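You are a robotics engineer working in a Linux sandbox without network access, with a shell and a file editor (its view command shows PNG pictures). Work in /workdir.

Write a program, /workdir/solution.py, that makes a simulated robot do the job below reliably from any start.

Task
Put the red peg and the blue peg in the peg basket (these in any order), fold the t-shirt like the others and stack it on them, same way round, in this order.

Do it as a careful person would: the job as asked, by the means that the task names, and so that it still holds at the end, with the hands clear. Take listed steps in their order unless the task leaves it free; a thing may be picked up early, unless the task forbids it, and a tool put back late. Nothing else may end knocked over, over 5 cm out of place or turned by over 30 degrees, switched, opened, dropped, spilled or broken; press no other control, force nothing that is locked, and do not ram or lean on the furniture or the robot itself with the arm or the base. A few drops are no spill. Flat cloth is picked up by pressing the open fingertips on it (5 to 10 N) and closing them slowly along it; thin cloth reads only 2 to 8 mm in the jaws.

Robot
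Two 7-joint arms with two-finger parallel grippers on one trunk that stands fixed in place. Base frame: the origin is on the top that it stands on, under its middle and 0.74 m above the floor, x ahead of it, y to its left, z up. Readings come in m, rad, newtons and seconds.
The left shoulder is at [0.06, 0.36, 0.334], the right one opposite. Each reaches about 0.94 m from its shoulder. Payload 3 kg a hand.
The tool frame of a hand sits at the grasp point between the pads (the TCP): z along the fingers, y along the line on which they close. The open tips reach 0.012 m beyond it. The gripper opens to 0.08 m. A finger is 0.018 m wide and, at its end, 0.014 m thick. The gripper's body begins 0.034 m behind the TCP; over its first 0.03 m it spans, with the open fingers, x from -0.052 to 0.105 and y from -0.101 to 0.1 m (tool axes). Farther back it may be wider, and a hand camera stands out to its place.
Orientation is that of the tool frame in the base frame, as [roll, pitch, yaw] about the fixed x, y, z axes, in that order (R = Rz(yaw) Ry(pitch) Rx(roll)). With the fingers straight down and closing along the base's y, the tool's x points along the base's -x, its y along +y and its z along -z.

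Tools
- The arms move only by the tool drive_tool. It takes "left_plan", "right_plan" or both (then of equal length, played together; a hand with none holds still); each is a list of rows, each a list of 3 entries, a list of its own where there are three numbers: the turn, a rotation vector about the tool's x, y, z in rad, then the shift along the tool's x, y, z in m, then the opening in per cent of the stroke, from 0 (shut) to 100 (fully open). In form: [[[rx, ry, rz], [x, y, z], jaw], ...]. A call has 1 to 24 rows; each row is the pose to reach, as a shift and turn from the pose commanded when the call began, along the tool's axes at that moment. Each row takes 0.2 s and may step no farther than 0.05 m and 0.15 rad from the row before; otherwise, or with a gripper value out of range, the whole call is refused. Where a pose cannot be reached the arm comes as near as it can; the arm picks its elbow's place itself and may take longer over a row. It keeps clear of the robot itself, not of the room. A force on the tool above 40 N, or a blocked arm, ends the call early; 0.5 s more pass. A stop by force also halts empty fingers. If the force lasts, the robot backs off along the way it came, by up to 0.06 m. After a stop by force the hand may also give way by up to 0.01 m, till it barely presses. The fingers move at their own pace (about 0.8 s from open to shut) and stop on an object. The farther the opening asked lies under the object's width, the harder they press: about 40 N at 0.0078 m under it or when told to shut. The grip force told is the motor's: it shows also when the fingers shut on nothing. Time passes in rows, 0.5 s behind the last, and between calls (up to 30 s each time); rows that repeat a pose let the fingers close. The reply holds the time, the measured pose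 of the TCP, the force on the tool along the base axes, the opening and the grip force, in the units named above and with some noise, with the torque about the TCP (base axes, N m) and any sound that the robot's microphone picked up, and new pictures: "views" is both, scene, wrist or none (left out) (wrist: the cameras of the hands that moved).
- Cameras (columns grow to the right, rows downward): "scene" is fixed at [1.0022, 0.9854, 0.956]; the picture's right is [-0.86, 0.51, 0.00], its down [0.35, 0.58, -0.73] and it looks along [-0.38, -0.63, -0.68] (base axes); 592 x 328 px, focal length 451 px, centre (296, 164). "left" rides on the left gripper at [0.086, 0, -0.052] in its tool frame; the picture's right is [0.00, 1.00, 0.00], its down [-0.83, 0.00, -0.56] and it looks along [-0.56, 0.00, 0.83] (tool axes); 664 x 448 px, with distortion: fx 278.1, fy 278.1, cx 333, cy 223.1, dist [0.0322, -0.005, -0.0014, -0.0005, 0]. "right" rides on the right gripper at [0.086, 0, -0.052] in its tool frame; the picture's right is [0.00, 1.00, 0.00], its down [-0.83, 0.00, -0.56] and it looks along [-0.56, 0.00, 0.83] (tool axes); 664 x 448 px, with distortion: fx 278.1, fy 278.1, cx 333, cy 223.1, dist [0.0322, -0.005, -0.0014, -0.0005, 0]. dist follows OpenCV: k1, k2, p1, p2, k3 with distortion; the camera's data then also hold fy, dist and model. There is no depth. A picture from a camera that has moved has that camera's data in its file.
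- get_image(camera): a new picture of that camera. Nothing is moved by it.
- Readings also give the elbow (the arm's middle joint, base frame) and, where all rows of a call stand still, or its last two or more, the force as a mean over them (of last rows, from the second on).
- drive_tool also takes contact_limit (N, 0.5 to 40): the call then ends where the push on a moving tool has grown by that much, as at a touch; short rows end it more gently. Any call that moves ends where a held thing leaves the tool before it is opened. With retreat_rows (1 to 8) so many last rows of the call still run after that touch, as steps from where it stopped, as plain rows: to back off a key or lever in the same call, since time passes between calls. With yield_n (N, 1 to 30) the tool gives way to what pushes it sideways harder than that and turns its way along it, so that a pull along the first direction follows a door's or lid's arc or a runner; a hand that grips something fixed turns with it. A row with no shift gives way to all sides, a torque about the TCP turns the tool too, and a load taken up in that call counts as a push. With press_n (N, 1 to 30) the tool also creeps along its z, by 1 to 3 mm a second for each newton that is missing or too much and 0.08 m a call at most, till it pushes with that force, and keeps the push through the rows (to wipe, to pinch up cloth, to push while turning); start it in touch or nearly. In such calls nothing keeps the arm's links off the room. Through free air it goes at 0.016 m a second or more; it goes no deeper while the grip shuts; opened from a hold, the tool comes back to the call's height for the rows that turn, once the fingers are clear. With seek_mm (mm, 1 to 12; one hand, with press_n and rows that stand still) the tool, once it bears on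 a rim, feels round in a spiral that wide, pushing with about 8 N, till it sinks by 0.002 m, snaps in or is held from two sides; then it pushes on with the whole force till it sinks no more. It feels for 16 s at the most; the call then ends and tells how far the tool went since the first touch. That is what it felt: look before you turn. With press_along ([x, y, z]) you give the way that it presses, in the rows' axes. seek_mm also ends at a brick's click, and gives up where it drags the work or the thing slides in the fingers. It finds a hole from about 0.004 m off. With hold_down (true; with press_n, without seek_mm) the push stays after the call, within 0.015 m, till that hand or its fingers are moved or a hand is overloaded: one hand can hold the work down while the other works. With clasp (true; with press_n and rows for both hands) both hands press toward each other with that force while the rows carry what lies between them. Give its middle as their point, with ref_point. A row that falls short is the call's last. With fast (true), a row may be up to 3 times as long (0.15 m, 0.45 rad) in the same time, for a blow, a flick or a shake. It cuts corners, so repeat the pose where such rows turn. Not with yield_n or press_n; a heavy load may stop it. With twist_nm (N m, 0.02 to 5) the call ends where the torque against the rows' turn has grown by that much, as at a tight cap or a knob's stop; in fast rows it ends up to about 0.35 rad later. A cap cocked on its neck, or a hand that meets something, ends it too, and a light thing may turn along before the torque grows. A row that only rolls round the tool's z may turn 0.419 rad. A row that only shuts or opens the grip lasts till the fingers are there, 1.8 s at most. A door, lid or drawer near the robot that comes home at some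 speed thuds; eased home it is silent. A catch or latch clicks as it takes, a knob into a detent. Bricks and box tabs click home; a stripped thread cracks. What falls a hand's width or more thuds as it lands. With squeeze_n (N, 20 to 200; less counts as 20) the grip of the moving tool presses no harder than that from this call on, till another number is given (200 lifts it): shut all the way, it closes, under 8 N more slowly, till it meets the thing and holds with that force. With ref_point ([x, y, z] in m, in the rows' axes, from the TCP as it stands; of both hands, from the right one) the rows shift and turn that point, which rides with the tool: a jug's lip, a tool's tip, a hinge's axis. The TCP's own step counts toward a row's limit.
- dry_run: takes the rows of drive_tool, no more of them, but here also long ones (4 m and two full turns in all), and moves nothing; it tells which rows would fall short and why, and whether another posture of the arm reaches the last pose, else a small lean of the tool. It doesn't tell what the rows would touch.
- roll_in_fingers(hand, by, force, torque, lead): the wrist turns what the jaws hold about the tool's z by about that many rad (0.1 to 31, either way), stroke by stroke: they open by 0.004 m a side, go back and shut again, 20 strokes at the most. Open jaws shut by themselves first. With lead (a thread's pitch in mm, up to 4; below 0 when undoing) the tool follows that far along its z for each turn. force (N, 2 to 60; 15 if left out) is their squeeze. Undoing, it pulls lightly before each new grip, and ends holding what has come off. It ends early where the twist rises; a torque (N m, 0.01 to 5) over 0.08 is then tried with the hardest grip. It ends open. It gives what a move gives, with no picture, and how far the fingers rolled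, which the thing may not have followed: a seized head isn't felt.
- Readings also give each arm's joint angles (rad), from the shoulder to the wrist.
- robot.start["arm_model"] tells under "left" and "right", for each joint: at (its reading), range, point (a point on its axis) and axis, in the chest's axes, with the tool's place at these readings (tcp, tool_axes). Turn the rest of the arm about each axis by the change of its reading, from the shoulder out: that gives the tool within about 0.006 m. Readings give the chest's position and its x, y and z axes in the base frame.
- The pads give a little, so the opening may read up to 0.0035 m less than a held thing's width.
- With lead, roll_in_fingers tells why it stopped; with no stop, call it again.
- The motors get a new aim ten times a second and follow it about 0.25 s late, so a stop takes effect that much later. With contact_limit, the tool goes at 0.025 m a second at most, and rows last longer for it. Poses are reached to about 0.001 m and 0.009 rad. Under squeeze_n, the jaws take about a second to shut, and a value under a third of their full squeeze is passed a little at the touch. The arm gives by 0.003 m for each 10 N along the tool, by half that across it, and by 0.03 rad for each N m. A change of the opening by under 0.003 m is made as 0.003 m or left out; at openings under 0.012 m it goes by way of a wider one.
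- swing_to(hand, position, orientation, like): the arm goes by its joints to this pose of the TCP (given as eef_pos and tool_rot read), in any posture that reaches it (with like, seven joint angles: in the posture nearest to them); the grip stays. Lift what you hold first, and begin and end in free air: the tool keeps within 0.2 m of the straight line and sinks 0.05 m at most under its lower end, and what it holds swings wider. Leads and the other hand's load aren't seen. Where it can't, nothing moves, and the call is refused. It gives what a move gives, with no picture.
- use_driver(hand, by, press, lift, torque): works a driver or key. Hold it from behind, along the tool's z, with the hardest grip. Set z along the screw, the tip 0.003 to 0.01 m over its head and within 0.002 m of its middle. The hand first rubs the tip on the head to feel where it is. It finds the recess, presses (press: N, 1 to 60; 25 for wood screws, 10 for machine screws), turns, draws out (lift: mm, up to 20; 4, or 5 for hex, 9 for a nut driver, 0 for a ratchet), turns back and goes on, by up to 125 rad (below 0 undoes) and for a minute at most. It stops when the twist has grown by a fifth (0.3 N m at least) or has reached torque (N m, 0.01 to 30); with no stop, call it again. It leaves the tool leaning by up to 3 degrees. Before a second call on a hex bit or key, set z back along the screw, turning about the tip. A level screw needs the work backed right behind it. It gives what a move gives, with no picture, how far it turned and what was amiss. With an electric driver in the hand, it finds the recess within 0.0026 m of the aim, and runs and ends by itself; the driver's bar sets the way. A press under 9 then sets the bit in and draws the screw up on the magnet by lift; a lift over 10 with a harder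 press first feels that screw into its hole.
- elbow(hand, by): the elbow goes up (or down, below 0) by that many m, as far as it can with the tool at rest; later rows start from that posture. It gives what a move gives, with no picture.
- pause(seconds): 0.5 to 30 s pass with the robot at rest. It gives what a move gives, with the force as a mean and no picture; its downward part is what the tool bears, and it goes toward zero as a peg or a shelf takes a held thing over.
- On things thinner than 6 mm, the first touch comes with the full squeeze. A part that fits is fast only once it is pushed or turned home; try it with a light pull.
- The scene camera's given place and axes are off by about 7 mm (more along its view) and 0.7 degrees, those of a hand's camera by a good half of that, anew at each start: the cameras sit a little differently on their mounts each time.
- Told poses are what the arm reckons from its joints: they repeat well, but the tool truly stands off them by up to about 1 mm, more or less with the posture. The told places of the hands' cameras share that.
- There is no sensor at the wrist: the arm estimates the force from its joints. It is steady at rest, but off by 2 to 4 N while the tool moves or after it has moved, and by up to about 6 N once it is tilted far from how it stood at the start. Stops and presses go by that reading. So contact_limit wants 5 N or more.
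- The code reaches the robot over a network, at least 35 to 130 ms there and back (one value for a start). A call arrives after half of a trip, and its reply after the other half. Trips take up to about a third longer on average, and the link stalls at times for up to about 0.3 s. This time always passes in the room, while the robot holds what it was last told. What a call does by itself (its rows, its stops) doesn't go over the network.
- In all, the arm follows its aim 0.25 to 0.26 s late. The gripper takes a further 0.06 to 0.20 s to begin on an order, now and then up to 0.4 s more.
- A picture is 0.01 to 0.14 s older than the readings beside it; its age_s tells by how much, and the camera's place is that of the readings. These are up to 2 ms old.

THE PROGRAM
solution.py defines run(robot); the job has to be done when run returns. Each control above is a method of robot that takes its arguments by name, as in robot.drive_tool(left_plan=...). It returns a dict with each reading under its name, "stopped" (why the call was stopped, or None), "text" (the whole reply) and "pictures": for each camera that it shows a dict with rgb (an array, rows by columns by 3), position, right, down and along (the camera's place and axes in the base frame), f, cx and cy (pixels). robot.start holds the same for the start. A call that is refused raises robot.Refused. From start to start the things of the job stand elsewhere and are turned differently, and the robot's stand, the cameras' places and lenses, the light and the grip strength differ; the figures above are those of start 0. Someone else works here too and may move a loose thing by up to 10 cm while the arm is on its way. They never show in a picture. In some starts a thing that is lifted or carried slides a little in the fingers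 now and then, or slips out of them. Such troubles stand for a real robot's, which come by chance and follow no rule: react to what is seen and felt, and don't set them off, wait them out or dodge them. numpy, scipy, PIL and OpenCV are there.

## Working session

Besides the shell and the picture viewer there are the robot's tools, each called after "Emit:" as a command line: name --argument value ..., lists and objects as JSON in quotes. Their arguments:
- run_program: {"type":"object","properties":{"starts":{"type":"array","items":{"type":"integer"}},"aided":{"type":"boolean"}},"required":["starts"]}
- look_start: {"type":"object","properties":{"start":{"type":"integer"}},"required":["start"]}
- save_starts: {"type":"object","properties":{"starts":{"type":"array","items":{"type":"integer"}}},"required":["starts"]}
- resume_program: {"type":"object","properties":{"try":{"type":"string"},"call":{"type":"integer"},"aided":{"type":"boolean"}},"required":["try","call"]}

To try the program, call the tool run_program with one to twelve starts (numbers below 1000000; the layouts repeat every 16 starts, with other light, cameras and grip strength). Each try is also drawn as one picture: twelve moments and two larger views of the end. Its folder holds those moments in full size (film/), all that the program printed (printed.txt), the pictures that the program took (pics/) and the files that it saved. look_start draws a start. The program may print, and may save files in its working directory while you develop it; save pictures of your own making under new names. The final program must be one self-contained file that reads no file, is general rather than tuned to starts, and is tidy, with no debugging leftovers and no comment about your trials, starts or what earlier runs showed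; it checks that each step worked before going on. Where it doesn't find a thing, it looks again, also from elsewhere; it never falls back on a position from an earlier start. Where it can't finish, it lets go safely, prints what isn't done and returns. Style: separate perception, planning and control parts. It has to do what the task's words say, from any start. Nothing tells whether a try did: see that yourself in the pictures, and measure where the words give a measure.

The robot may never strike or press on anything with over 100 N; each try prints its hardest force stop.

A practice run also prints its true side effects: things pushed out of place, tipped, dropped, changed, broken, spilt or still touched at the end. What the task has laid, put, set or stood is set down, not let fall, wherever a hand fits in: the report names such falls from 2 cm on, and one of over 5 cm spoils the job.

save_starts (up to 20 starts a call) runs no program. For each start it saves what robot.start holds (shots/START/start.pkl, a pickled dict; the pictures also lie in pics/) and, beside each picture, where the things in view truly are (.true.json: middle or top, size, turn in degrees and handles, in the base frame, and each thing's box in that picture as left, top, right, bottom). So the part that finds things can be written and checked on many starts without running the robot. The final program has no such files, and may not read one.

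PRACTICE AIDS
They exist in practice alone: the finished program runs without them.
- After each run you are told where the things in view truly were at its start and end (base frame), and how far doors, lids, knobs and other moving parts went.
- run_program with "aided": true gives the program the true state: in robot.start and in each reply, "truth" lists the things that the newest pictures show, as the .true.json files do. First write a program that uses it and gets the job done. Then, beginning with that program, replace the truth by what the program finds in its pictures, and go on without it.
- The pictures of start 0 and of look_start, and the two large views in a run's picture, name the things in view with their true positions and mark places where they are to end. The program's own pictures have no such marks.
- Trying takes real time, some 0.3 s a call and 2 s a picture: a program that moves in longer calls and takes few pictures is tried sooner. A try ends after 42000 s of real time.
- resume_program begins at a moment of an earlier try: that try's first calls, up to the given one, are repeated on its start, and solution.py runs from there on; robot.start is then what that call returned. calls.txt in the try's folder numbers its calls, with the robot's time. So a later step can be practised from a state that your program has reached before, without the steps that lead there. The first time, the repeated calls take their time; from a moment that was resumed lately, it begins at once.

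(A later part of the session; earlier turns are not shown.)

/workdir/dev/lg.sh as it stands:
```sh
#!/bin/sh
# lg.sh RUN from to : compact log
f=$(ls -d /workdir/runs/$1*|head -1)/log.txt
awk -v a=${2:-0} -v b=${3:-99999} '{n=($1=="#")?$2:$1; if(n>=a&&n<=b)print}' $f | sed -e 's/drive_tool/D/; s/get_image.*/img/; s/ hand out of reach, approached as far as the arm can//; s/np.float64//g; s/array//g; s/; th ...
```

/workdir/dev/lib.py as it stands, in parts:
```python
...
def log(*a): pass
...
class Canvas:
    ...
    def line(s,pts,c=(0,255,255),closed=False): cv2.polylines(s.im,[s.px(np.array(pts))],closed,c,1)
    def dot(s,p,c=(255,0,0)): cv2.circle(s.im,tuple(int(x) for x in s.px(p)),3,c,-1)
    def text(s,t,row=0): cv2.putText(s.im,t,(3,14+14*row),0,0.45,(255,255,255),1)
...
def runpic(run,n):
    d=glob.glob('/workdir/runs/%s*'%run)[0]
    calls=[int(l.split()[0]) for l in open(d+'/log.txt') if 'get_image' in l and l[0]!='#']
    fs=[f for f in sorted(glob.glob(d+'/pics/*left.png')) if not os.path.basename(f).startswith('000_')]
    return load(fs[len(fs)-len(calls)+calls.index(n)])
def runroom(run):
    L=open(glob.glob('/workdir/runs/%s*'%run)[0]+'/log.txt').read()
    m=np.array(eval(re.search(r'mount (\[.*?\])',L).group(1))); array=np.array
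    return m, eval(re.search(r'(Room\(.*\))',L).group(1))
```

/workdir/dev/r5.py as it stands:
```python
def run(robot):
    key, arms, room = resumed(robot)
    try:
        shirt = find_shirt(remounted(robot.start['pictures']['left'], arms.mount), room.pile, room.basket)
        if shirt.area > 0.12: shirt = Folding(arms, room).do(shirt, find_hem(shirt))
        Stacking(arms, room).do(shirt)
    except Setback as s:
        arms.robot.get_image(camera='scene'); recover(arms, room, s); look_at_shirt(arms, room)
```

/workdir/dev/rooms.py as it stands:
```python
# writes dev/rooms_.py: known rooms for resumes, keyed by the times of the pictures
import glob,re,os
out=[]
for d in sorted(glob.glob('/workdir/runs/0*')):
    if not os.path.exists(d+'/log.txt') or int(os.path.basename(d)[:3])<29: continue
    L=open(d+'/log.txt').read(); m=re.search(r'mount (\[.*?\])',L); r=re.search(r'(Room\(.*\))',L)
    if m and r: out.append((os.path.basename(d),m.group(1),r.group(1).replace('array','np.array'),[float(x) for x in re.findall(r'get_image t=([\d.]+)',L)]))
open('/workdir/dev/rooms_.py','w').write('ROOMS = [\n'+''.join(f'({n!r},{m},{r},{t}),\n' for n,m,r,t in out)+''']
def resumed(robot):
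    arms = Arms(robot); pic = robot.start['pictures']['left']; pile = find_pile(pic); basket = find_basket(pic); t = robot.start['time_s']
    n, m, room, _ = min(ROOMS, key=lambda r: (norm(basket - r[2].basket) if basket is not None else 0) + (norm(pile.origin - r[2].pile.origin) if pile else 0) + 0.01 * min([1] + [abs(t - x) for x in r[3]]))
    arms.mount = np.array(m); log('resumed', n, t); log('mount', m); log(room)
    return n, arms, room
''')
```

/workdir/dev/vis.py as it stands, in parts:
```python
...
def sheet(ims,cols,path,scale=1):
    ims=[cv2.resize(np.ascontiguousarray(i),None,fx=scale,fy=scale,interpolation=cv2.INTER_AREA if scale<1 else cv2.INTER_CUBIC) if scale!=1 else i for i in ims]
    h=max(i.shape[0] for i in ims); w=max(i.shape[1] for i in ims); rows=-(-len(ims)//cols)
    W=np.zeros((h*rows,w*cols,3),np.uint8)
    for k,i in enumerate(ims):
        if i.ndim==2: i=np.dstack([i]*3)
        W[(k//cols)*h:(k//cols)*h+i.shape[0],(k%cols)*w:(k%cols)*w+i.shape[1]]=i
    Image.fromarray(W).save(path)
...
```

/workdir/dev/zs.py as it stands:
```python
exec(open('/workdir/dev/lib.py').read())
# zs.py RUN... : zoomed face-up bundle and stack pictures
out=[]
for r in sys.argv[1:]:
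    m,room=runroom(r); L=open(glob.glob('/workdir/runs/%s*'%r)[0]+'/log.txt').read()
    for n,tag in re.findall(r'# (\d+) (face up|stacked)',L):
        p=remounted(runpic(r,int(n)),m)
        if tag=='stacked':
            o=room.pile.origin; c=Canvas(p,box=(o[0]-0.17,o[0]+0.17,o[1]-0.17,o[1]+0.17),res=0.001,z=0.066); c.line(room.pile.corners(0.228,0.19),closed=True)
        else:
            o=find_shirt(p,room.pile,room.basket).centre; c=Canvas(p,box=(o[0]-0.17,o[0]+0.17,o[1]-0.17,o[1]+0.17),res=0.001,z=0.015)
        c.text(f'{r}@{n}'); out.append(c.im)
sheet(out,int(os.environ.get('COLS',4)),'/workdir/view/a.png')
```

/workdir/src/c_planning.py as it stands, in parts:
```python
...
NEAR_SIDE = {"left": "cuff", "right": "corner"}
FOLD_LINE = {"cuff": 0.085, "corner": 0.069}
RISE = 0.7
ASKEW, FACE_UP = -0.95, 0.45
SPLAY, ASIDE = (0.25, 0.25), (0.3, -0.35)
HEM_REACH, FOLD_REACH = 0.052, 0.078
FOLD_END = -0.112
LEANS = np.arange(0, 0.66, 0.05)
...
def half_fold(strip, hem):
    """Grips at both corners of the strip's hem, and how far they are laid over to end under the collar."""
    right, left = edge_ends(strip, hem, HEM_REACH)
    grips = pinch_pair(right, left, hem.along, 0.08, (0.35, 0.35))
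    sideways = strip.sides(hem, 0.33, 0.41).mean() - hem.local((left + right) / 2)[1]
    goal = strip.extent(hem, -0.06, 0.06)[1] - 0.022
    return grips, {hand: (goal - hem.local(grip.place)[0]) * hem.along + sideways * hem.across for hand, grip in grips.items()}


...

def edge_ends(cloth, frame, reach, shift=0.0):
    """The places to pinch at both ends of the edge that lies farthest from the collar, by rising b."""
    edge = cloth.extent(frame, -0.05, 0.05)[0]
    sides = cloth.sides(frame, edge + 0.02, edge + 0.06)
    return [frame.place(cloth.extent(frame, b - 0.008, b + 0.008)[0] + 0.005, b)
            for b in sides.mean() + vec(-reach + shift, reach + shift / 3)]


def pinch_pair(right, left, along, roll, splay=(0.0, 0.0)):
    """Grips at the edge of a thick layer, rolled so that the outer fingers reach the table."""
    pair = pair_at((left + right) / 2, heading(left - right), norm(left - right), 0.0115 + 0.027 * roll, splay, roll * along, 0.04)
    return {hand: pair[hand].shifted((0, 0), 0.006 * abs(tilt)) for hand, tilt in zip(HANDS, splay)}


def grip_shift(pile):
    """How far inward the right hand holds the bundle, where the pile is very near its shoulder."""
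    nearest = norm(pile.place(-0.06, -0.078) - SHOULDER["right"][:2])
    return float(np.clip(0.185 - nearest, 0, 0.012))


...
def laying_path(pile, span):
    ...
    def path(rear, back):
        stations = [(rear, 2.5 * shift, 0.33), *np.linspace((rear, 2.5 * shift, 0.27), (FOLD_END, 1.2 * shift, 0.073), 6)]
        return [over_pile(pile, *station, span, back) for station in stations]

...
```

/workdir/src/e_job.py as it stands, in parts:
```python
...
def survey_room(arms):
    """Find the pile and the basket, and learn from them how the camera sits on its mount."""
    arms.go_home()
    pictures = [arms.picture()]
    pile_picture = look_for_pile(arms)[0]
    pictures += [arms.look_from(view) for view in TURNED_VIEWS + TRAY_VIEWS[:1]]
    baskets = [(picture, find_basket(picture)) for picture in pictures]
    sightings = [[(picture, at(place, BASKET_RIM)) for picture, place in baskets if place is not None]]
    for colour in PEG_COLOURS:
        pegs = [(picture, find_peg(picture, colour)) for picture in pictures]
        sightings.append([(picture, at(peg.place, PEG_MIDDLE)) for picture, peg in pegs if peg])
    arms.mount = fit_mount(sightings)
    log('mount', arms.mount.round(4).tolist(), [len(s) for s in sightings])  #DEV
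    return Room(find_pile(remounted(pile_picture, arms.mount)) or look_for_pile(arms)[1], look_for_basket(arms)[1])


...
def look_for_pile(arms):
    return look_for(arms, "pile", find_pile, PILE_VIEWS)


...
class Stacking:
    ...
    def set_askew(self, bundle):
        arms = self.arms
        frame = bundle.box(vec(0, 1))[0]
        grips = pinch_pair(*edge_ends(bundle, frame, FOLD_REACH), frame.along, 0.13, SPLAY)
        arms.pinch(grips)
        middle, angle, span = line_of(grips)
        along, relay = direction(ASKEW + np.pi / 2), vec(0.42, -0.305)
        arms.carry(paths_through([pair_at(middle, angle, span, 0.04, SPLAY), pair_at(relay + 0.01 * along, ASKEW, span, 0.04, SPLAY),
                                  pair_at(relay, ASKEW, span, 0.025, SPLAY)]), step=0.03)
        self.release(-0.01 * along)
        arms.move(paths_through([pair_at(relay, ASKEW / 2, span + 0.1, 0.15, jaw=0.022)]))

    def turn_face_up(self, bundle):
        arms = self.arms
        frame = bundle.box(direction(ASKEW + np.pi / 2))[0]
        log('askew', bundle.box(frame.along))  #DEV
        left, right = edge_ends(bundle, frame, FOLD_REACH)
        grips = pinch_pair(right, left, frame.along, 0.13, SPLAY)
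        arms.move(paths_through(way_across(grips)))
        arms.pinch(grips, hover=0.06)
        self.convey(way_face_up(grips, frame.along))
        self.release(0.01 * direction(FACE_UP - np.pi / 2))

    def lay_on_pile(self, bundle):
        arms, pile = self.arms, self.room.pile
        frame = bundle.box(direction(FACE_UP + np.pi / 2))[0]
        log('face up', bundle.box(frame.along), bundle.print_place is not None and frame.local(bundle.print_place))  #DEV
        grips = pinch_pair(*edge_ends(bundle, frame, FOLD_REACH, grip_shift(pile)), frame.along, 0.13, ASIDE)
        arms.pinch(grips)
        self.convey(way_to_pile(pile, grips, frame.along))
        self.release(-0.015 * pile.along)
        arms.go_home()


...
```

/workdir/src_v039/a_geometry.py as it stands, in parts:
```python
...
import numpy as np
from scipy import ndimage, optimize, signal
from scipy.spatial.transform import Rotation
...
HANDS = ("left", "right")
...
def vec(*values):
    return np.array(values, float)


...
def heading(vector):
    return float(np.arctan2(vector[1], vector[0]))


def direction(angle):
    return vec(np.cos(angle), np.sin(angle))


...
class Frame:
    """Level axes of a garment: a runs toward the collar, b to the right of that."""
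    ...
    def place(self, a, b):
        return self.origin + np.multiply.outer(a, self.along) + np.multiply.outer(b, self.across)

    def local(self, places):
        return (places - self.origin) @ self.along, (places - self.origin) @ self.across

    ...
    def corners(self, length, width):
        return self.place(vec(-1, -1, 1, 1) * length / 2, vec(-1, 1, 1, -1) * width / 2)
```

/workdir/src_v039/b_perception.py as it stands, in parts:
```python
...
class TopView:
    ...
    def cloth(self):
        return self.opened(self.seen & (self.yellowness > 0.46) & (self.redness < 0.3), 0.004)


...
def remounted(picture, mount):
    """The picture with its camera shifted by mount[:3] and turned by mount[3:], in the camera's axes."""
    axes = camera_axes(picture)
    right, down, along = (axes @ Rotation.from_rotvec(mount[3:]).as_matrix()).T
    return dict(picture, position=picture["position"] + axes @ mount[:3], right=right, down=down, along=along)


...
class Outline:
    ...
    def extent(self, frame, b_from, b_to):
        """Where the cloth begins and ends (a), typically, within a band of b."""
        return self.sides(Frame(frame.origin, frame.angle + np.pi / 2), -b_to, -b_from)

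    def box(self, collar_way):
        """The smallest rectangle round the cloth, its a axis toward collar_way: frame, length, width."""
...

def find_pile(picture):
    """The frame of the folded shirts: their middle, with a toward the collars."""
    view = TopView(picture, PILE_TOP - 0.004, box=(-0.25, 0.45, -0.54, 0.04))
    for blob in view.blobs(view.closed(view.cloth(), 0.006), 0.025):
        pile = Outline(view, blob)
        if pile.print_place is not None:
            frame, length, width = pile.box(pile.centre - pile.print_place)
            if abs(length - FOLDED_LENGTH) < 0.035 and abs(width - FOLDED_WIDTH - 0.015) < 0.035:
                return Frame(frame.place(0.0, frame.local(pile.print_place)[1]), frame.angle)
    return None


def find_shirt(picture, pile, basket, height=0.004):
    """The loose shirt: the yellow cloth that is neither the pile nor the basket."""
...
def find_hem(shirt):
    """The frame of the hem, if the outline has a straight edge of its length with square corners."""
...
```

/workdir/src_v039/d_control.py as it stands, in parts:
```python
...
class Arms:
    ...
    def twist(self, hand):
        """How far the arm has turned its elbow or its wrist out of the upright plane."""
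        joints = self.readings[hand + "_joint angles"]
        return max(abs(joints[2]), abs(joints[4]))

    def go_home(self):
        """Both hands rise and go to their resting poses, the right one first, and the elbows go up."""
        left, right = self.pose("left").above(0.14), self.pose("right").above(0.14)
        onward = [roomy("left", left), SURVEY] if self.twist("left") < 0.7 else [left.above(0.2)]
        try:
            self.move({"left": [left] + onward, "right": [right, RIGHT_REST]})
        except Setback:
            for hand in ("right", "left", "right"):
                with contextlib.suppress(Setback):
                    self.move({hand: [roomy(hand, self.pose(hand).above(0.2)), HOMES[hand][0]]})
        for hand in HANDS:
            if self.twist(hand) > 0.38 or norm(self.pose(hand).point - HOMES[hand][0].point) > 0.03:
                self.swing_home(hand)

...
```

```bash
cd /workdir && python3 - <<'E'
p='src/d_control.py'; s=open(p).read()
s=s.replace("def go_home(self):","def go_home(self, twist=0.38):").replace("if self.twist(hand) > 0.38 or","if self.twist(hand) > twist or")
open(p,'w').write(s)
p='src/e_job.py'; s=open(p).read()
s=s.replace("""        arms.go_home()
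        room.pile = look_for_pile(arms)[1]
""","""        arms.go_home(twist=0.15)
        room.pile = look_for_pile(arms)[1]
""")
open(p,'w').write(s)
E
python3 dev/rooms.py; sh dev/mk.sh dev/rooms_.py dev/r5.py
```

```text
(no output)
```

Emit:
resume_program --try "029_start58" --call 129 --aided true

```text
start 58: the program ran to its end; ended at 457 s after 109 calls; force stops 1, the hardest at 50 N; side effects: none; picture: runs/042_start58/film.png
truly, at the start (base frame, m): red peg middle [0.763, 0.289, 0.018], turned 29.0 degrees; peg basket top [0.708, 0.425, 0.015], turned -146.0 degrees; blue peg middle [0.813, 0.323, 0.018], turned 38.0 degrees; yellow t-shirt middle [0.446, 0.119, 0.035], its own corners (two of the hem, then the upper outer ends) [[0.5, 0.059, 0.002], [0.434, 0.1, 0.001], [0.504, 0.201, 0.001], [0.438, 0.025, 0.003]], the middle of its top edge [0.419, 0.221, 0.002], 17% lying open; peg basket middle [0.708, 0.425, 0.033], turned -146.0 degrees; peg board middle [0.746, 0.368, 0.005], turned 34.0 degrees
truly, at the end (base frame, m): red peg middle [0.72, 0.435, 0.023], turned 35.0 degrees; peg basket top [0.708, 0.428, 0.015], turned -147.0 degrees; blue peg middle [0.7, 0.421, 0.023], turned 34.0 degrees; yellow t-shirt middle [0.188, -0.176, 0.065], its own corners (two of the hem, then the upper outer ends) [[0.043, -0.137, 0.059], [0.17, -0.06, 0.061], [0.2, -0.111, 0.064], [0.158, -0.155, 0.058]], the middle of its top edge [0.132, -0.073, 0.055], 26% lying open; folded yellow t-shirt middle [0.167, -0.175, 0.041], turned 44.0 degrees; folded yellow t-shirt middle [0.159, -0.17, 0.02], turned 41.0 degrees; shirt board middle [0.161, -0.173, 0.005], turned 43.0 degrees
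drawn z 0.021 hem [-0.001, -0.001, 0.01] [0.004, -0.012, 0.029] neck [0.006, 0.444, 0.004]
halved z 0.035 hem [0.0, 0.012, 0.021] [-0.026, 0.012, 0.005] neck [0.01, 0.015, 0.002]
 z 0.26 hem [-0.015, -0.02, 0.024] [0.057, -0.011, 0.033] neck [0.025, 0.021, 0.029]
 z 0.029 hem [-0.027, 0.198, 0.005] [0.055, 0.189, 0.005] neck [0.016, 0.205, 0.005]
 z 0.328 hem [-0.008, 0.017, 0.104] [0.073, 0.021, 0.126] neck [0.033, 0.043, 0.115]
 z 0.329 hem [-0.033, 0.034, 0.104] [0.072, 0.032, 0.133] neck [0.043, 0.058, 0.124]
 z 0.27 hem [-0.061, 0.035, 0.041] [0.073, 0.03, 0.079] neck [0.046, 0.052, 0.071]
 z 0.191 hem [-0.051, 0.118, 0.024] [0.078, 0.077, 0.043] neck [0.046, 0.096, 0.013]
 z 0.073 hem [-0.074, 0.227, 0.059] [0.071, 0.193, 0.062] neck [0.034, 0.212, 0.056]
```

```bash
cd /workdir; dev/lg.sh 042 | grep "^#\|STOP" | cut -c1-200; python3 dev/fs.py 042:1
```

```text
# 0 resumed 029_start58 258.0
# 0 mount [-0.0021, 0.004, 0.0102, -0.0114, 0.0042, -0.0008]
# 0 Room(pile=Frame(origin=([-0.00185397, -0.24326378]), angle=(1.54433369346527)), basket=([ 0.80206953, -0.19938408]))
# 0 misfit 0.046 area 0.165 length 0.544 None
# 0 edges [0.175, 0.176, 0.216]
# 0 side 1 left cuff [0.324 0.215] ((-1.44), ([0., 0.]))
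# 11 edges [0.147, 0.09, 0.086]
# 11 side 1 left corner [0.056 0.159] ((-1.56), ([0., 0.]))
# 21 edges [0.083, 0.09, 0.088]
# 21 edges [0.172, 0.172, 0.208]
# 21 side -1 left cuff [ 0.325 -0.207] ((-1.56), ([0., 0.]))
# 21 side -1 right corner [ 0.031 -0.172] ((1.58), ([-0.,  0.]))
27 D t=303.4 l:[0.241,-0.128,0.016] y-1.56 o27.6 F[-1,0,3] q[0.9,0.3,-0.0,2.8,-0.5,0.0,0.6] r:[0.281,-0.419,0.015] y1.58 o2.3 F[2,2,2] q[0.6,0.5,-0.1,2.3,0.1,0.3,-1.9] STOP stopped in row 1 (left hand
# 35 edges [0.077, 0.08, 0.086]
# 49 bundle (Frame(origin=([ 0.44300991, -0.23074386]), angle=(1.5707963267948966)), (0.2345122640393419), (0.1859801570828824)) 0.898
# 63 askew (Frame(origin=([ 0.4693372, -0.2336313]), angle=(0.8484409787749949)), (0.23094783653451273), (0.1889568514111157))
# 82 face up (Frame(origin=([ 0.47877303, -0.29056948]), angle=(2.00877853466781)), (0.2413095150668627), (0.20329520305805812)) ((-0.05185751728280542), (-0.0032594056116474505))
# 88 lay [0.115 0.6  ] 0.228 [0.46, 0.68, 0.76, 0.78, 0.74, 0.64, 0.5]
# 98 stacked (([-0.00637484,  0.01831118]), (0.041885557157492564))
```

View /workdir/view/a.png

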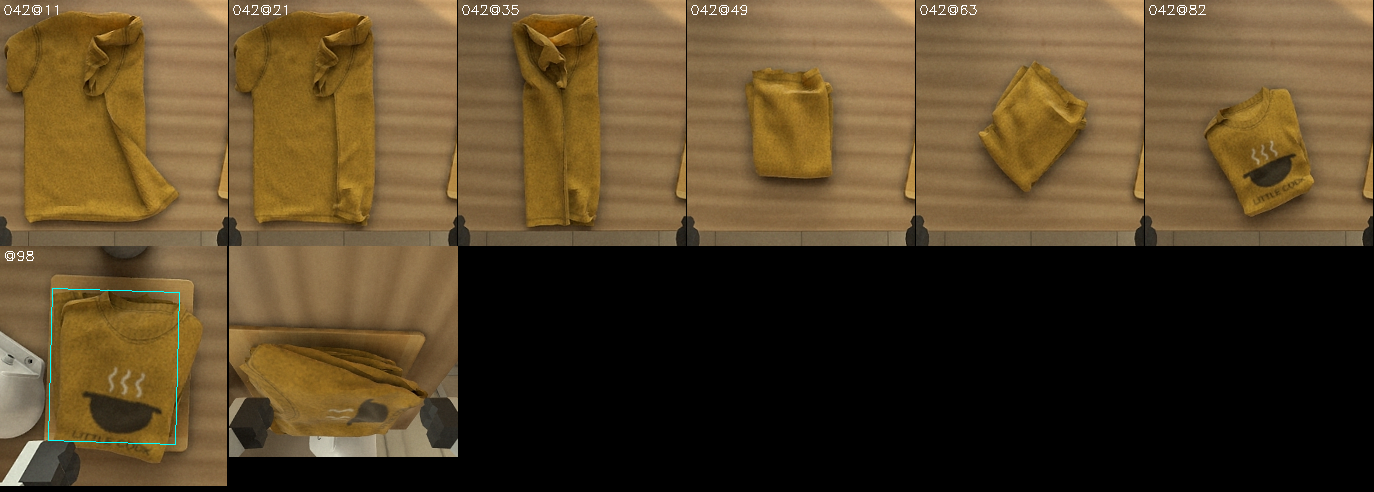

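```bash
cd /workdir && cat > /tmp/z.py <<'E'
exec(open('/workdir/dev/lib.py').read())
r=sys.argv[1]; m,room=runroom(r); L=open(glob.glob('/workdir/runs/%s*'%r)[0]+'/log.txt').read()
out=[]
for n,tag in re.findall(r'# (\d+) (bundle|askew|face up|stacked)',L):
    p=remounted(runpic(r,int(n)),m)
    if tag=='stacked':
        o=room.pile.origin; c=Canvas(p,box=(o[0]-0.17,o[0]+0.17,o[1]-0.17,o[1]+0.17),res=0.0009,z=0.066); c.line(room.pile.corners(0.228,0.19),closed=True)
    else:
        sh=find_shirt(p,room.pile,room.basket); o=sh.centre; c=Canvas(p,box=(o[0]-0.17,o[0]+0.17,o[1]-0.17,o[1]+0.17),res=0.0009,z=0.004)
        fr=sh.box({'bundle':vec(0,1),'askew':direction(ASKEW+np.pi/2),'face up':direction(FACE_UP+np.pi/2)}[tag])
        c.line(fr[0].corners(fr[1],fr[2]),closed=True)
        for q in edge_ends(sh,fr[0],FOLD_REACH,grip_shift(room.pile) if tag=='face up' else 0): c.dot(q)
    c.text(f'{r}@{n}'); out.append(c.im)
sheet(out,4,'/workdir/view/a.png')
E
python3 /tmp/z.py 042; dev/lg.sh 042 49 98 200 | grep " D " | sed -e 's/q\[[^]]*\]//g' | cut -c1-150
```

```text
50 D t=348.4 l:[0.529,-0.34,0.047] y-3.22 o40.0 F[-1,0,0]  r:[0.373,-0.328,0.046] y-0.07 o39.6 F[2,3,0] 
51 D t=349.6 l:[0.529,-0.339,0.028] y-3.21 o40.0 F[0,0,-1]  r:[0.373,-0.328,0.029] y-0.07 o39.6 F[3,1,0] 
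52 D t=351.1 l:[0.529,-0.339,0.024] y-3.22 o40.0 F[1,-1,0]  r:[0.372,-0.328,0.024] y-0.07 o39.6 F[4,2,0] 
53 D t=351.9 l:[0.528,-0.339,0.019] y-3.21 o40.0 F[-1,-1,0]  r:[0.373,-0.328,0.019] y-0.07 o39.6 F[2,0,2] 
54 D t=352.6 l:[0.529,-0.339,0.019] y-3.22 o39.8 F[-2,-1,5]  r:[0.373,-0.328,0.018] y-0.08 o39.6 F[1,-1,6] 
55 D t=353.8 l:[0.529,-0.339,0.018] y-3.22 o4.8 F[-2,0,5]  r:[0.373,-0.329,0.018] y-0.08 o3.9 F[4,2,2] 
56 D t=356.5 l:[0.466,-0.369,0.024] y-4.09 o4.4 F[-1,0,2]  r:[0.374,-0.241,0.024] y-0.94 o3.5 F[2,1,2] 
57 D t=357.4 l:[0.466,-0.369,0.023] y-4.09 o22.3 F[0,-1,0]  r:[0.374,-0.241,0.024] y-0.94 o21.4 F[3,1,0] 
58 D t=358.6 l:[0.457,-0.374,0.074] y-4.09 o22.3 F[0,-1,-1]  r:[0.366,-0.247,0.073] y-0.94 o21.4 F[3,1,-2] 
59 D t=360.2 l:[0.534,-0.363,0.15] y-3.62 o22.3 F[-2,-2,-1]  r:[0.306,-0.246,0.15] y-0.47 o21.4 F[2,2,-2] 
60 D t=363.7 l:[0.526,-0.357,0.185] y-3.38 o79.8 F[-1,0,-1]  r:[0.027,-0.658,0.302] y-0.79 o80.0 F[2,3,-1] 
61 D t=367.3 l:[0.461,-0.311,0.458] y-1.57 o79.8 F[-1,-1,0]  r:[0.027,-0.658,0.302] y-0.79 o80.0 F[2,4,-1] 
64 D t=374.9 l:[0.367,-0.221,0.1] y-1.11 o39.8 F[-1,1,0]  r:[0.463,-0.413,0.1] y2.03 o40.0 F[1,0,0] 
65 D t=376.4 l:[0.365,-0.256,0.047] y-0.87 o39.8 F[-2,0,1]  r:[0.467,-0.376,0.046] y2.28 o40.0 F[3,2,0] 
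66 D t=377.6 l:[0.364,-0.255,0.028] y-0.86 o39.8 F[-1,1,0]  r:[0.468,-0.376,0.029] y2.27 o40.0 F[2,2,0] 
67 D t=378.3 l:[0.365,-0.256,0.023] y-0.86 o39.8 F[-1,1,1]  r:[0.467,-0.376,0.023] y2.28 o40.0 F[3,3,0] 
68 D t=379.2 l:[0.365,-0.256,0.02] y-0.86 o39.8 F[-1,1,2]  r:[0.467,-0.376,0.019] y2.28 o40.0 F[3,2,-1] 
69 D t=379.9 l:[0.365,-0.256,0.019] y-0.87 o39.8 F[-2,1,4]  r:[0.467,-0.376,0.018] y2.28 o40.0 F[0,0,3] 
70 D t=381.1 l:[0.365,-0.256,0.018] y-0.87 o4.1 F[-2,0,4]  r:[0.468,-0.375,0.017] y2.28 o4.1 F[3,0,3] 
71 D t=384.4 l:[0.459,-0.16,0.299] y-1.77 o3.9 F[-1,0,-1]  r:[0.428,-0.313,0.299] y1.37 o3.7 F[3,3,-1] 
72 D t=387.6 l:[0.456,-0.096,0.259] y-2.68 o3.7 F[-1,-1,-2]  r:[0.315,-0.164,0.26] y0.45 o3.2 F[3,1,1] 
73 D t=392.0 l:[0.575,-0.344,0.029] y-2.69 o3.7 F[-3,-2,1]  r:[0.433,-0.413,0.028] y0.45 o3.2 F[2,1,1] 
74 D t=393.0 l:[0.576,-0.344,0.029] y-2.69 o21.6 F[-3,-1,1]  r:[0.432,-0.413,0.028] y0.45 o22.3 F[2,1,0] 
75 D t=394.2 l:[0.579,-0.353,0.08] y-2.69 o21.6 F[-1,-1,-1]  r:[0.437,-0.422,0.079] y0.45 o22.3 F[3,2,-2] 
76 D t=397.5 l:[0.579,-0.353,0.2] y-2.69 o21.6 F[-1,-1,-1]  r:[0.029,-0.659,0.3] y-0.79 o79.8 F[3,3,0] 
78 D t=402.3 l:[0.46,-0.312,0.459] y-1.57 o79.8 F[1,-2,-2]  r:[0.03,-0.659,0.3] y-0.79 o79.8 F[3,3,0] 
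79 D t=405.5 l:[0.14,-0.292,0.36] y-1.57 o79.8 F[1,0,-2]  r:[0.03,-0.659,0.3] y-0.79 o79.8 F[2,3,0] 
81 D t=408.9 l:[0.459,-0.311,0.457] y-1.57 o79.8 F[1,-1,-1]  r:[0.03,-0.66,0.3] y-0.79 o79.8 F[3,1,-1] 
83 D t=414.4 l:[0.582,-0.34,0.047] y-2.55 o39.8 F[-1,-1,-1]  r:[0.456,-0.423,0.045] y0.60 o39.8 F[2,2,-1] 
84 D t=415.5 l:[0.582,-0.34,0.029] y-2.55 o39.8 F[-1,-1,0]  r:[0.458,-0.423,0.029] y0.59 o39.8 F[3,1,0] 
85 D t=416.3 l:[0.581,-0.34,0.024] y-2.55 o39.8 F[-1,0,-1]  r:[0.458,-0.424,0.025] y0.60 o39.8 F[2,1,0] 
86 D t=417.1 l:[0.582,-0.34,0.02] y-2.55 o39.8 F[-1,1,1]  r:[0.458,-0.424,0.02] y0.59 o39.8 F[4,1,2] 
87 D t=417.8 l:[0.584,-0.339,0.019] y-2.55 o39.8 F[0,0,4]  r:[0.458,-0.424,0.019] y0.59 o40.0 F[2,1,8] 
88 D t=419.2 l:[0.583,-0.34,0.017] y-2.55 o2.5 F[-1,-1,1]  r:[0.459,-0.423,0.02] y0.59 o5.3 F[2,1,8] 
89 D t=423.4 l:[0.442,-0.237,0.33] y-2.55 o2.5 F[-1,-1,-1]  r:[0.318,-0.321,0.326] y0.59 o5.3 F[3,2,-2] 
90 D t=428.4 l:[0.098,-0.121,0.328] y-3.16 o2.5 F[0,-2,-1]  r:[-0.052,-0.127,0.33] y-0.02 o4.8 F[5,3,1] 
91 D t=430.2 l:[0.097,-0.127,0.27] y-3.16 o2.5 F[0,-2,-1]  r:[-0.053,-0.127,0.269] y-0.02 o4.8 F[4,0,-1] 
92 D t=432.6 l:[0.089,-0.205,0.191] y-3.17 o2.5 F[-2,-4,-1]  r:[-0.061,-0.218,0.192] y-0.02 o4.8 F[3,4,0] 
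93 D t=436.0 l:[0.078,-0.357,0.074] y-3.16 o2.5 F[1,-2,0]  r:[-0.073,-0.354,0.073] y-0.02 o5.1 F[0,6,3] 
94 D t=442.1 l:[0.078,-0.357,0.074] y-3.15 o22.5 F[2,-1,0]  r:[-0.073,-0.354,0.073] y-0.02 o22.1 F[3,3,-2] 
95 D t=443.2 l:[0.078,-0.372,0.124] y-3.15 o22.5 F[1,-1,-1]  r:[-0.074,-0.368,0.122] y-0.02 o22.1 F[3,3,-2] 
96 D t=449.1 l:[0.461,-0.315,0.456] y-1.58 o79.6 F[1,-2,-1]  r:[0.031,-0.66,0.3] y-0.79 o79.6 F[4,0,-2] 
97 D t=452.5 l:[0.093,-0.285,0.348] y-1.57 o79.6 F[0,-1,-2]  r:[0.031,-0.66,0.3] y-0.78 o79.6 F[3,0,-2] 
```

View /workdir/view/a.png

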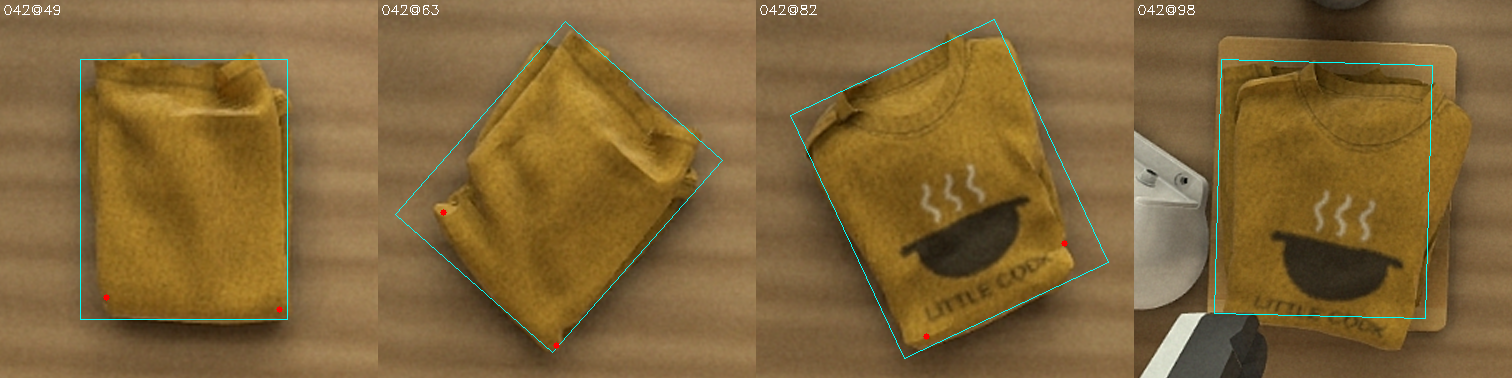

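```bash
cd /workdir && python3 - <<'E'
p='src/b_perception.py'; s=open(p).read()
s=s.replace('''def find_pile(picture):''','''def end_of(cloth, collar_way):
    """The frame in the middle of a folded shirt's edge that is farthest from the collar, and that edge's width."""
    frame = Frame(cloth.centre, heading(collar_way))
    levels, bands = np.arange(0.03, 0.19, 0.01), np.arange(-0.05, 0.051, 0.01)
    for _ in range(3):
        edge = cloth.extent(frame, -0.05, 0.05)[0]
        sides = np.array([cloth.sides(frame, edge + a - 0.004, edge + a + 0.004) for a in levels])
        ends = [cloth.extent(frame, b - 0.004, b + 0.004)[0] for b in bands]
        veer = stats.theilslopes(sides.mean(1), levels).slope - stats.theilslopes(ends, bands).slope
        frame = Frame(frame.place(edge, np.median(sides[:5].mean(1))), frame.angle - veer / 2)
    return frame, float(np.median(np.ptp(sides[:5], axis=1)))


def find_pile(picture):''')
open(p,'w').write(s)
p='src/a_geometry.py'; s=open(p).read()
s=s.replace('optimize, signal','optimize, signal, stats')
open(p,'w').write(s)
E
cat > /tmp/z2.py <<'E'
exec(open('/workdir/dev/lib.py').read())
out=[]
for r in sys.argv[1:]:
  m,room=runroom(r); L=open(glob.glob('/workdir/runs/%s*'%r)[0]+'/log.txt').read()
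  for n,tag in re.findall(r'# (\d+) (bundle|askew|face up)',L):
    try: p=remounted(runpic(r,int(n)),m)
    except ValueError: continue
    sh=find_shirt(p,room.pile,room.basket); o=sh.centre; c=Canvas(p,box=(o[0]-0.17,o[0]+0.17,o[1]-0.17,o[1]+0.17),res=0.0013,z=0.004)
    fr,w=end_of(sh,sh.box({'bundle':vec(0,1),'askew':direction(ASKEW+np.pi/2),'face up':direction(FACE_UP+np.pi/2)}[tag])[0].along)
    c.line([fr.place(0,-w/2),fr.place(0,w/2)]); c.line([fr.place(0,0),fr.place(0.24,0)])
    c.text(f'{r}@{n} {w:.3f}'); out.append(c.im)
sheet(out,6,'/workdir/view/a.png')
E
python3 /tmp/z2.py 033 035 039 042 032_start62 032_start63 029_start48
```

```text
(no output)
```

View /workdir/view/a.png

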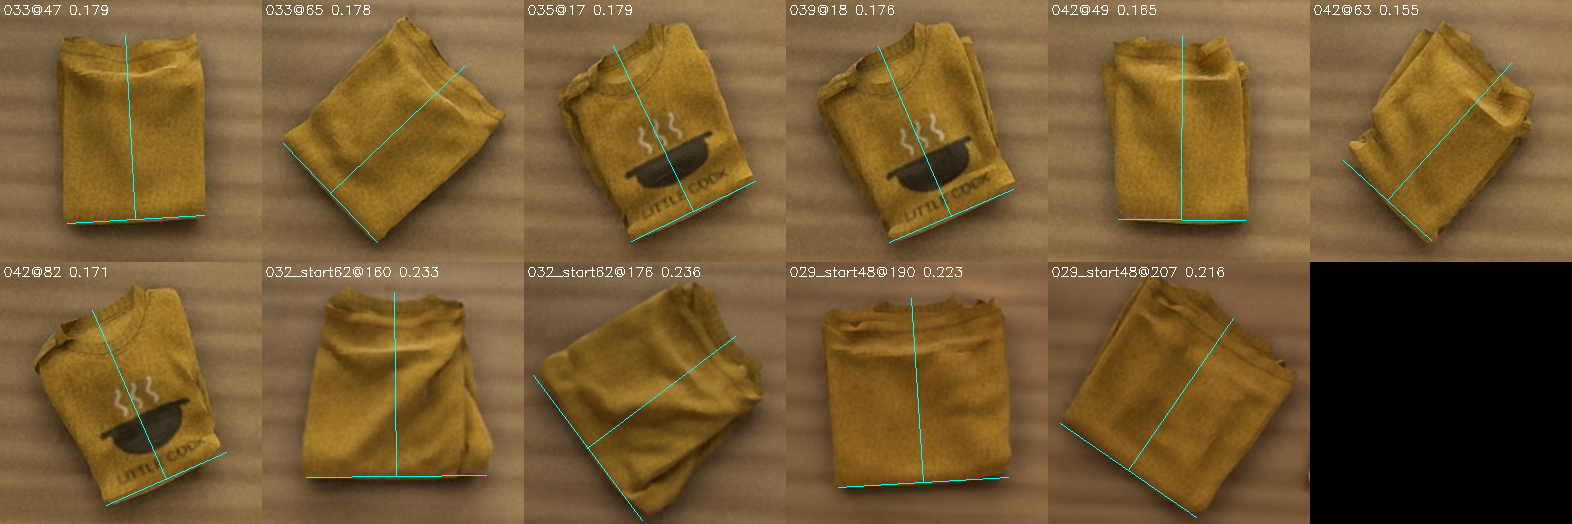

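```bash
cd /workdir && python3 - <<'E'
p='src/c_planning.py'; s=open(p).read()
a=s.index('def edge_ends'); b=s.index('def pinch_pair')
s=s[:a]+'''def fold_ends(frame, width, least=0.066, shift=0.0):
    """The places to pinch at both ends of a bundle's fold, by rising b."""
    reach = np.clip(width / 2 - 0.014, least, 0.08)
    return frame.place(0.005, vec(-reach + shift, reach + shift / 3))


'''+s[b:]
s=s.replace('''    right, left = edge_ends(strip, hem, HEM_REACH)
''','''    middle = strip.sides(hem, 0.03, 0.07).mean()
    right, left = (hem.place(strip.extent(hem, b - 0.008, b + 0.008)[0] + 0.005, b) for b in middle + vec(-0.052, 0.052))
''')
s=s.replace('''    sideways = strip.sides(hem, 0.33, 0.41).mean() - hem.local((left + right) / 2)[1]
''','''    sideways = strip.sides(hem, 0.33, 0.41).mean() - middle
''')
s=s.replace('HEM_REACH, FOLD_REACH = 0.052, 0.078\n','')
s=s.replace('{"cuff": 0.085, "corner": 0.069}','{"cuff": 0.086, "corner": 0.077}')
s=s.replace('(rear, 2.5 * shift, 0.33), *np.linspace((rear, 2.5 * shift, 0.27)','(rear, 2 * shift, 0.33), *np.linspace((rear, 2 * shift, 0.27)')
open(p,'w').write(s)
p='src/e_job.py'; s=open(p).read()
s=s.replace('''        frame = bundle.box(vec(0, 1))[0]
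        grips = pinch_pair(*edge_ends(bundle, frame, FOLD_REACH), frame.along, 0.13, SPLAY)
''','''        frame, width = end_of(bundle, vec(0, 1))
        grips = pinch_pair(*fold_ends(frame, width), frame.along, 0.13, SPLAY)
''')
s=s.replace('''        frame = bundle.box(direction(ASKEW + np.pi / 2))[0]
        log('askew', bundle.box(frame.along))  #DEV
        left, right = edge_ends(bundle, frame, FOLD_REACH)
''','''        frame, width = end_of(bundle, direction(ASKEW + np.pi / 2))
        log('askew', bundle.box(frame.along), frame, width)  #DEV
        left, right = fold_ends(frame, width)
''')
s=s.replace('''        frame = bundle.box(direction(FACE_UP + np.pi / 2))[0]
''','''        frame, width = end_of(bundle, direction(FACE_UP + np.pi / 2))
''')
s=s.replace("bundle.print_place is not None and frame.local(bundle.print_place))","bundle.print_place is not None and frame.local(bundle.print_place), width)")
s=s.replace("edge_ends(bundle, frame, FOLD_REACH, grip_shift(pile))","fold_ends(frame, width, 0.077, grip_shift(pile))")
open(p,'w').write(s)
p='src/b_perception.py'; s=open(p).read()
s=s.replace('''    frame = Frame(cloth.centre, heading(collar_way))
    levels''','''    frame = cloth.box(collar_way)[0]
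    levels''')
open(p,'w').write(s)
E
grep -n "edge_ends\|_REACH" src/*.py
cat > /tmp/z.py <<'E'
exec(open('/workdir/dev/lib.py').read())
out=[]
for r in sys.argv[1:]:
  m,room=runroom(r); L=open(glob.glob('/workdir/runs/%s*'%r)[0]+'/log.txt').read()
  last=None; items=[]
  for n,tag in re.findall(r'# (\d+) (edges|bundle|askew|face up|stacked)',L):
    if tag=='edges': last=n; continue
    if tag=='bundle' and last: items.append((last,'strip'))
    items.append((n,tag))
  for n,tag in items:
    try: p=remounted(runpic(r,int(n)),m)
    except ValueError: continue
    if tag=='stacked':
        o=room.pile.origin; c=Canvas(p,box=(o[0]-0.16,o[0]+0.16,o[1]-0.16,o[1]+0.16),res=0.001,z=0.066); c.line(room.pile.corners(0.228,0.19),closed=True)
    elif tag=='strip':
        o=find_shirt(p,room.pile,room.basket).centre; c=Canvas(p,box=(o[0]-0.16,o[0]+0.16,o[1]-0.256,o[1]+0.256),res=0.0016,z=0.004)
    else:
        sh=find_shirt(p,room.pile,room.basket); o=sh.centre; c=Canvas(p,box=(o[0]-0.16,o[0]+0.16,o[1]-0.16,o[1]+0.16),res=0.001,z=0.012)
    c.text(f'{r[:3]+r[9:]}@{n}'); out.append(c.im)
sheet(out,int(os.environ.get('COLS',5)),'/workdir/view/a.png')
E
cp /tmp/z.py dev/zs.py; python3 dev/rooms.py; sh dev/mk.sh dev/rooms_.py dev/r5.py
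```

```text
(no output)
```

Emit:
resume_program --try "029_start58" --call 129 --aided true

```text
start 58: the program ran to its end; ended at 445 s after 108 calls; force stops 0; side effects: none; picture: runs/043_start58/film.png
truly, at the start (base frame, m): red peg middle [0.763, 0.289, 0.018], turned 29.0 degrees; peg basket top [0.708, 0.425, 0.015], turned -146.0 degrees; blue peg middle [0.813, 0.323, 0.018], turned 38.0 degrees; yellow t-shirt middle [0.446, 0.119, 0.035], its own corners (two of the hem, then the upper outer ends) [[0.5, 0.059, 0.002], [0.434, 0.1, 0.001], [0.504, 0.201, 0.001], [0.438, 0.025, 0.003]], the middle of its top edge [0.419, 0.221, 0.002], 17% lying open; peg basket middle [0.708, 0.425, 0.033], turned -146.0 degrees; peg board middle [0.746, 0.368, 0.005], turned 34.0 degrees
truly, at the end (base frame, m): red peg middle [0.72, 0.435, 0.023], turned 35.0 degrees; peg basket top [0.708, 0.428, 0.015], turned -147.0 degrees; blue peg middle [0.7, 0.421, 0.023], turned 34.0 degrees; yellow t-shirt middle [0.165, -0.18, 0.065], its own corners (two of the hem, then the upper outer ends) [[0.046, -0.156, 0.068], [0.128, -0.06, 0.055], [0.167, -0.135, 0.058], [0.112, -0.144, 0.065]], the middle of its top edge [0.074, -0.107, 0.054], 27% lying open; folded yellow t-shirt middle [0.167, -0.175, 0.041], turned 44.0 degrees; folded yellow t-shirt middle [0.159, -0.17, 0.02], turned 41.0 degrees; shirt board middle [0.161, -0.173, 0.005], turned 43.0 degrees
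drawn z 0.021 hem [0.008, 0.004, 0.018] [-0.005, -0.007, 0.02] neck [0.022, 0.456, 0.002]
halved z 0.036 hem [0.014, 0.02, 0.01] [-0.02, 0.019, 0.009] neck [0.021, 0.023, 0.003]
 z 0.256 hem [-0.012, -0.022, 0.03] [0.043, -0.014, 0.027] neck [-0.008, 0.013, 0.014]
 z 0.029 hem [-0.025, 0.193, 0.009] [0.049, 0.194, 0.004] neck [-0.016, 0.215, 0.01]
 z 0.326 hem [-0.013, -0.019, 0.098] [0.037, 0.003, 0.093] neck [-0.018, 0.045, 0.092]
 z 0.329 hem [-0.051, 0.01, 0.094] [0.038, 0.022, 0.11] neck [-0.012, 0.052, 0.104]
 z 0.27 hem [-0.077, 0.012, 0.042] [0.036, 0.02, 0.054] neck [-0.014, 0.045, 0.048]
 z 0.192 hem [-0.066, 0.101, 0.039] [0.047, 0.094, 0.033] neck [-0.005, 0.114, 0.012]
 z 0.074 hem [-0.083, 0.211, 0.069] [0.042, 0.224, 0.056] neck [-0.03, 0.227, 0.055]
```

```bash
cd /workdir; dev/lg.sh 043 | grep "^#\|STOP" | cut -c1-250 | tail -9; python3 dev/zs.py 043
```

```text
# 21 edges [0.173, 0.172, 0.208]
# 21 side -1 left cuff [ 0.325 -0.207] ((-1.56), ([0., 0.]))
# 21 side -1 right corner [ 0.03  -0.172] ((1.58), ([-0.,  0.]))
# 33 edges [0.086, 0.088, 0.093]
# 47 bundle (Frame(origin=([ 0.44751906, -0.22303782]), angle=(1.608908155203559)), (0.23807084491158073), (0.18332145778085934)) 0.938
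# 61 askew (Frame(origin=([ 0.48442996, -0.23605239]), angle=(0.7769111350565563)), (0.23461779260741356), (0.18857915139207154)) Frame(origin=([ 0.40371757, -0.31589705]), angle=(0.7291589441500854)) 0.17281269870530253
# 79 face up (Frame(origin=([ 0.46381289, -0.28828424]), angle=(2.0605100726579497)), (0.25101373779472425), (0.19873889467508488)) ((0.06868071397350489), (-0.0005010926215641222)) 0.17351722238701406
# 85 lay [0.115 0.6  ] 0.228 [0.5, 0.7, 0.78, 0.78, 0.74, 0.64, 0.48]
# 97 stacked (([0.01384629, 0.00207016]), (0.01908324941052146))
```

View /workdir/view/a.png

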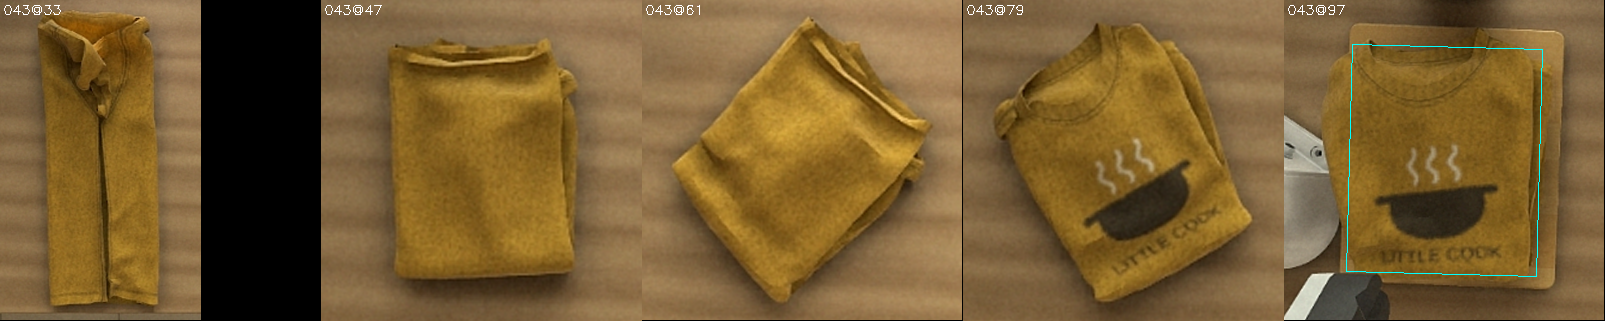

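```bash
cd /workdir && cat > /tmp/t6.py <<'E'
exec(open('/workdir/dev/lib.py').read())
out=[]
for r,n,k in (('043',33,47),('042',35,49),('033',34,47)):
    m,room=runroom(r)
    flat=find_shirt(remounted(runpic('029_start58',129),m),room.pile,room.basket); hem=find_hem(flat)
    p=remounted(runpic(r,n),m); s=find_shirt(p,room.pile,room.basket)
    print(r,hem,[ (round(a,2),s.sides(hem,a,a+0.03).round(3).tolist()) for a in (0.02,0.1,0.2,0.28,0.32,0.36,0.39,0.41)])
    g,t=half_fold(s,hem); print('  goal',[np.round(hem.local(g[h].place+t[h]),3) for h in HANDS])
    q=remounted(runpic(r,k),m); b=find_shirt(q,room.pile,room.basket)
    print('  bundle',[ (round(a,2),b.sides(hem,a-0.12,a-0.12+0.03).round(3).tolist()) for a in (0.24,0.28,0.32,0.36,0.39,0.41)])
    c=Canvas(p,box=(0.28,0.62,-0.48,0.06),res=0.001); c.line([hem.place(0,0),hem.place(0.47,0)]); out.append(c.im)
p=remounted(runpic('029_start58',129),m); c=Canvas(p,box=(0.16,0.74,-0.48,0.06),res=0.001); c.line([hem.place(0,0),hem.place(0.47,0)]); out.append(c.im)
print([ (round(a,2),flat.sides(hem,a,a+0.03).round(3).tolist()) for a in (0.02,0.1,0.2,0.28,0.32,0.36,0.39,0.41,0.43)])
sheet(out,4,'/workdir/view/a.png')
E
python3 /tmp/t6.py
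```

```text
043 Frame(origin=array([ 0.44807972, -0.44876532]), angle=np.float64(1.5819242693688205)) [(0.02, [-0.086, 0.082]), (0.1, [-0.087, 0.083]), (0.2, [-0.088, 0.082]), (0.28, [-0.089, 0.077]), (0.32, [-0.092, 0.078]), (0.36, [-0.094, 0.078]), (0.39, [-0.098, 0.076]), (0.41, [-0.099, 0.07])]
  goal [array([0.433, 0.044]), array([ 0.433, -0.06 ])]
  bundle [(0.24, [-0.085, 0.089]), (0.28, [-0.086, 0.089]), (0.32, [-0.088, 0.092]), (0.36, [-0.089, 0.093]), (0.39, [-0.089, 0.089]), (0.41, [-0.091, 0.089])]
042 Frame(origin=array([ 0.44807972, -0.44876532]), angle=np.float64(1.5819242693688205)) [(0.02, [-0.078, 0.074]), (0.1, [-0.079, 0.081]), (0.2, [-0.08, 0.082]), (0.28, [-0.079, 0.079]), (0.32, [-0.083, 0.08]), (0.36, [-0.094, 0.08]), (0.39, [-0.102, 0.08]), (0.41, [-0.103, 0.077])]
  goal [array([0.429, 0.046]), array([ 0.429, -0.058])]
  bundle [(0.24, [-0.078, 0.087]), (0.28, [-0.078, 0.09]), (0.32, [-0.083, 0.09]), (0.36, [-0.089, 0.091]), (0.39, [-0.093, 0.089]), (0.41, [-0.094, 0.081])]
033 Frame(origin=array([ 0.44807972, -0.44876532]), angle=np.float64(1.5819242693688205)) [(0.02, [-0.09, 0.081]), (0.1, [-0.091, 0.081]), (0.2, [-0.09, 0.08]), (0.28, [-0.091, 0.073]), (0.32, [-0.092, 0.074]), (0.36, [-0.096, 0.072]), (0.39, [-0.098, 0.07]), (0.41, [-0.097, 0.067])]
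  goal [array([0.433, 0.04 ]), array([ 0.433, -0.064])]
  bundle [(0.24, [-0.1, 0.079]), (0.28, [-0.1, 0.078]), (0.32, [-0.102, 0.078]), (0.36, [-0.105, 0.079]), (0.39, [-0.105, 0.077]), (0.41, [-0.107, 0.074])]
[(0.02, [-0.176, 0.175]), (0.1, [-0.175, 0.175]), (0.2, [-0.174, 0.176]), (0.28, [-0.207, 0.213]), (0.32, [-0.208, 0.217]), (0.36, [-0.214, 0.216]), (0.39, [-0.204, 0.2]), (0.41, [-0.175, 0.166]), (0.43, [-0.133, 0.113])]
```

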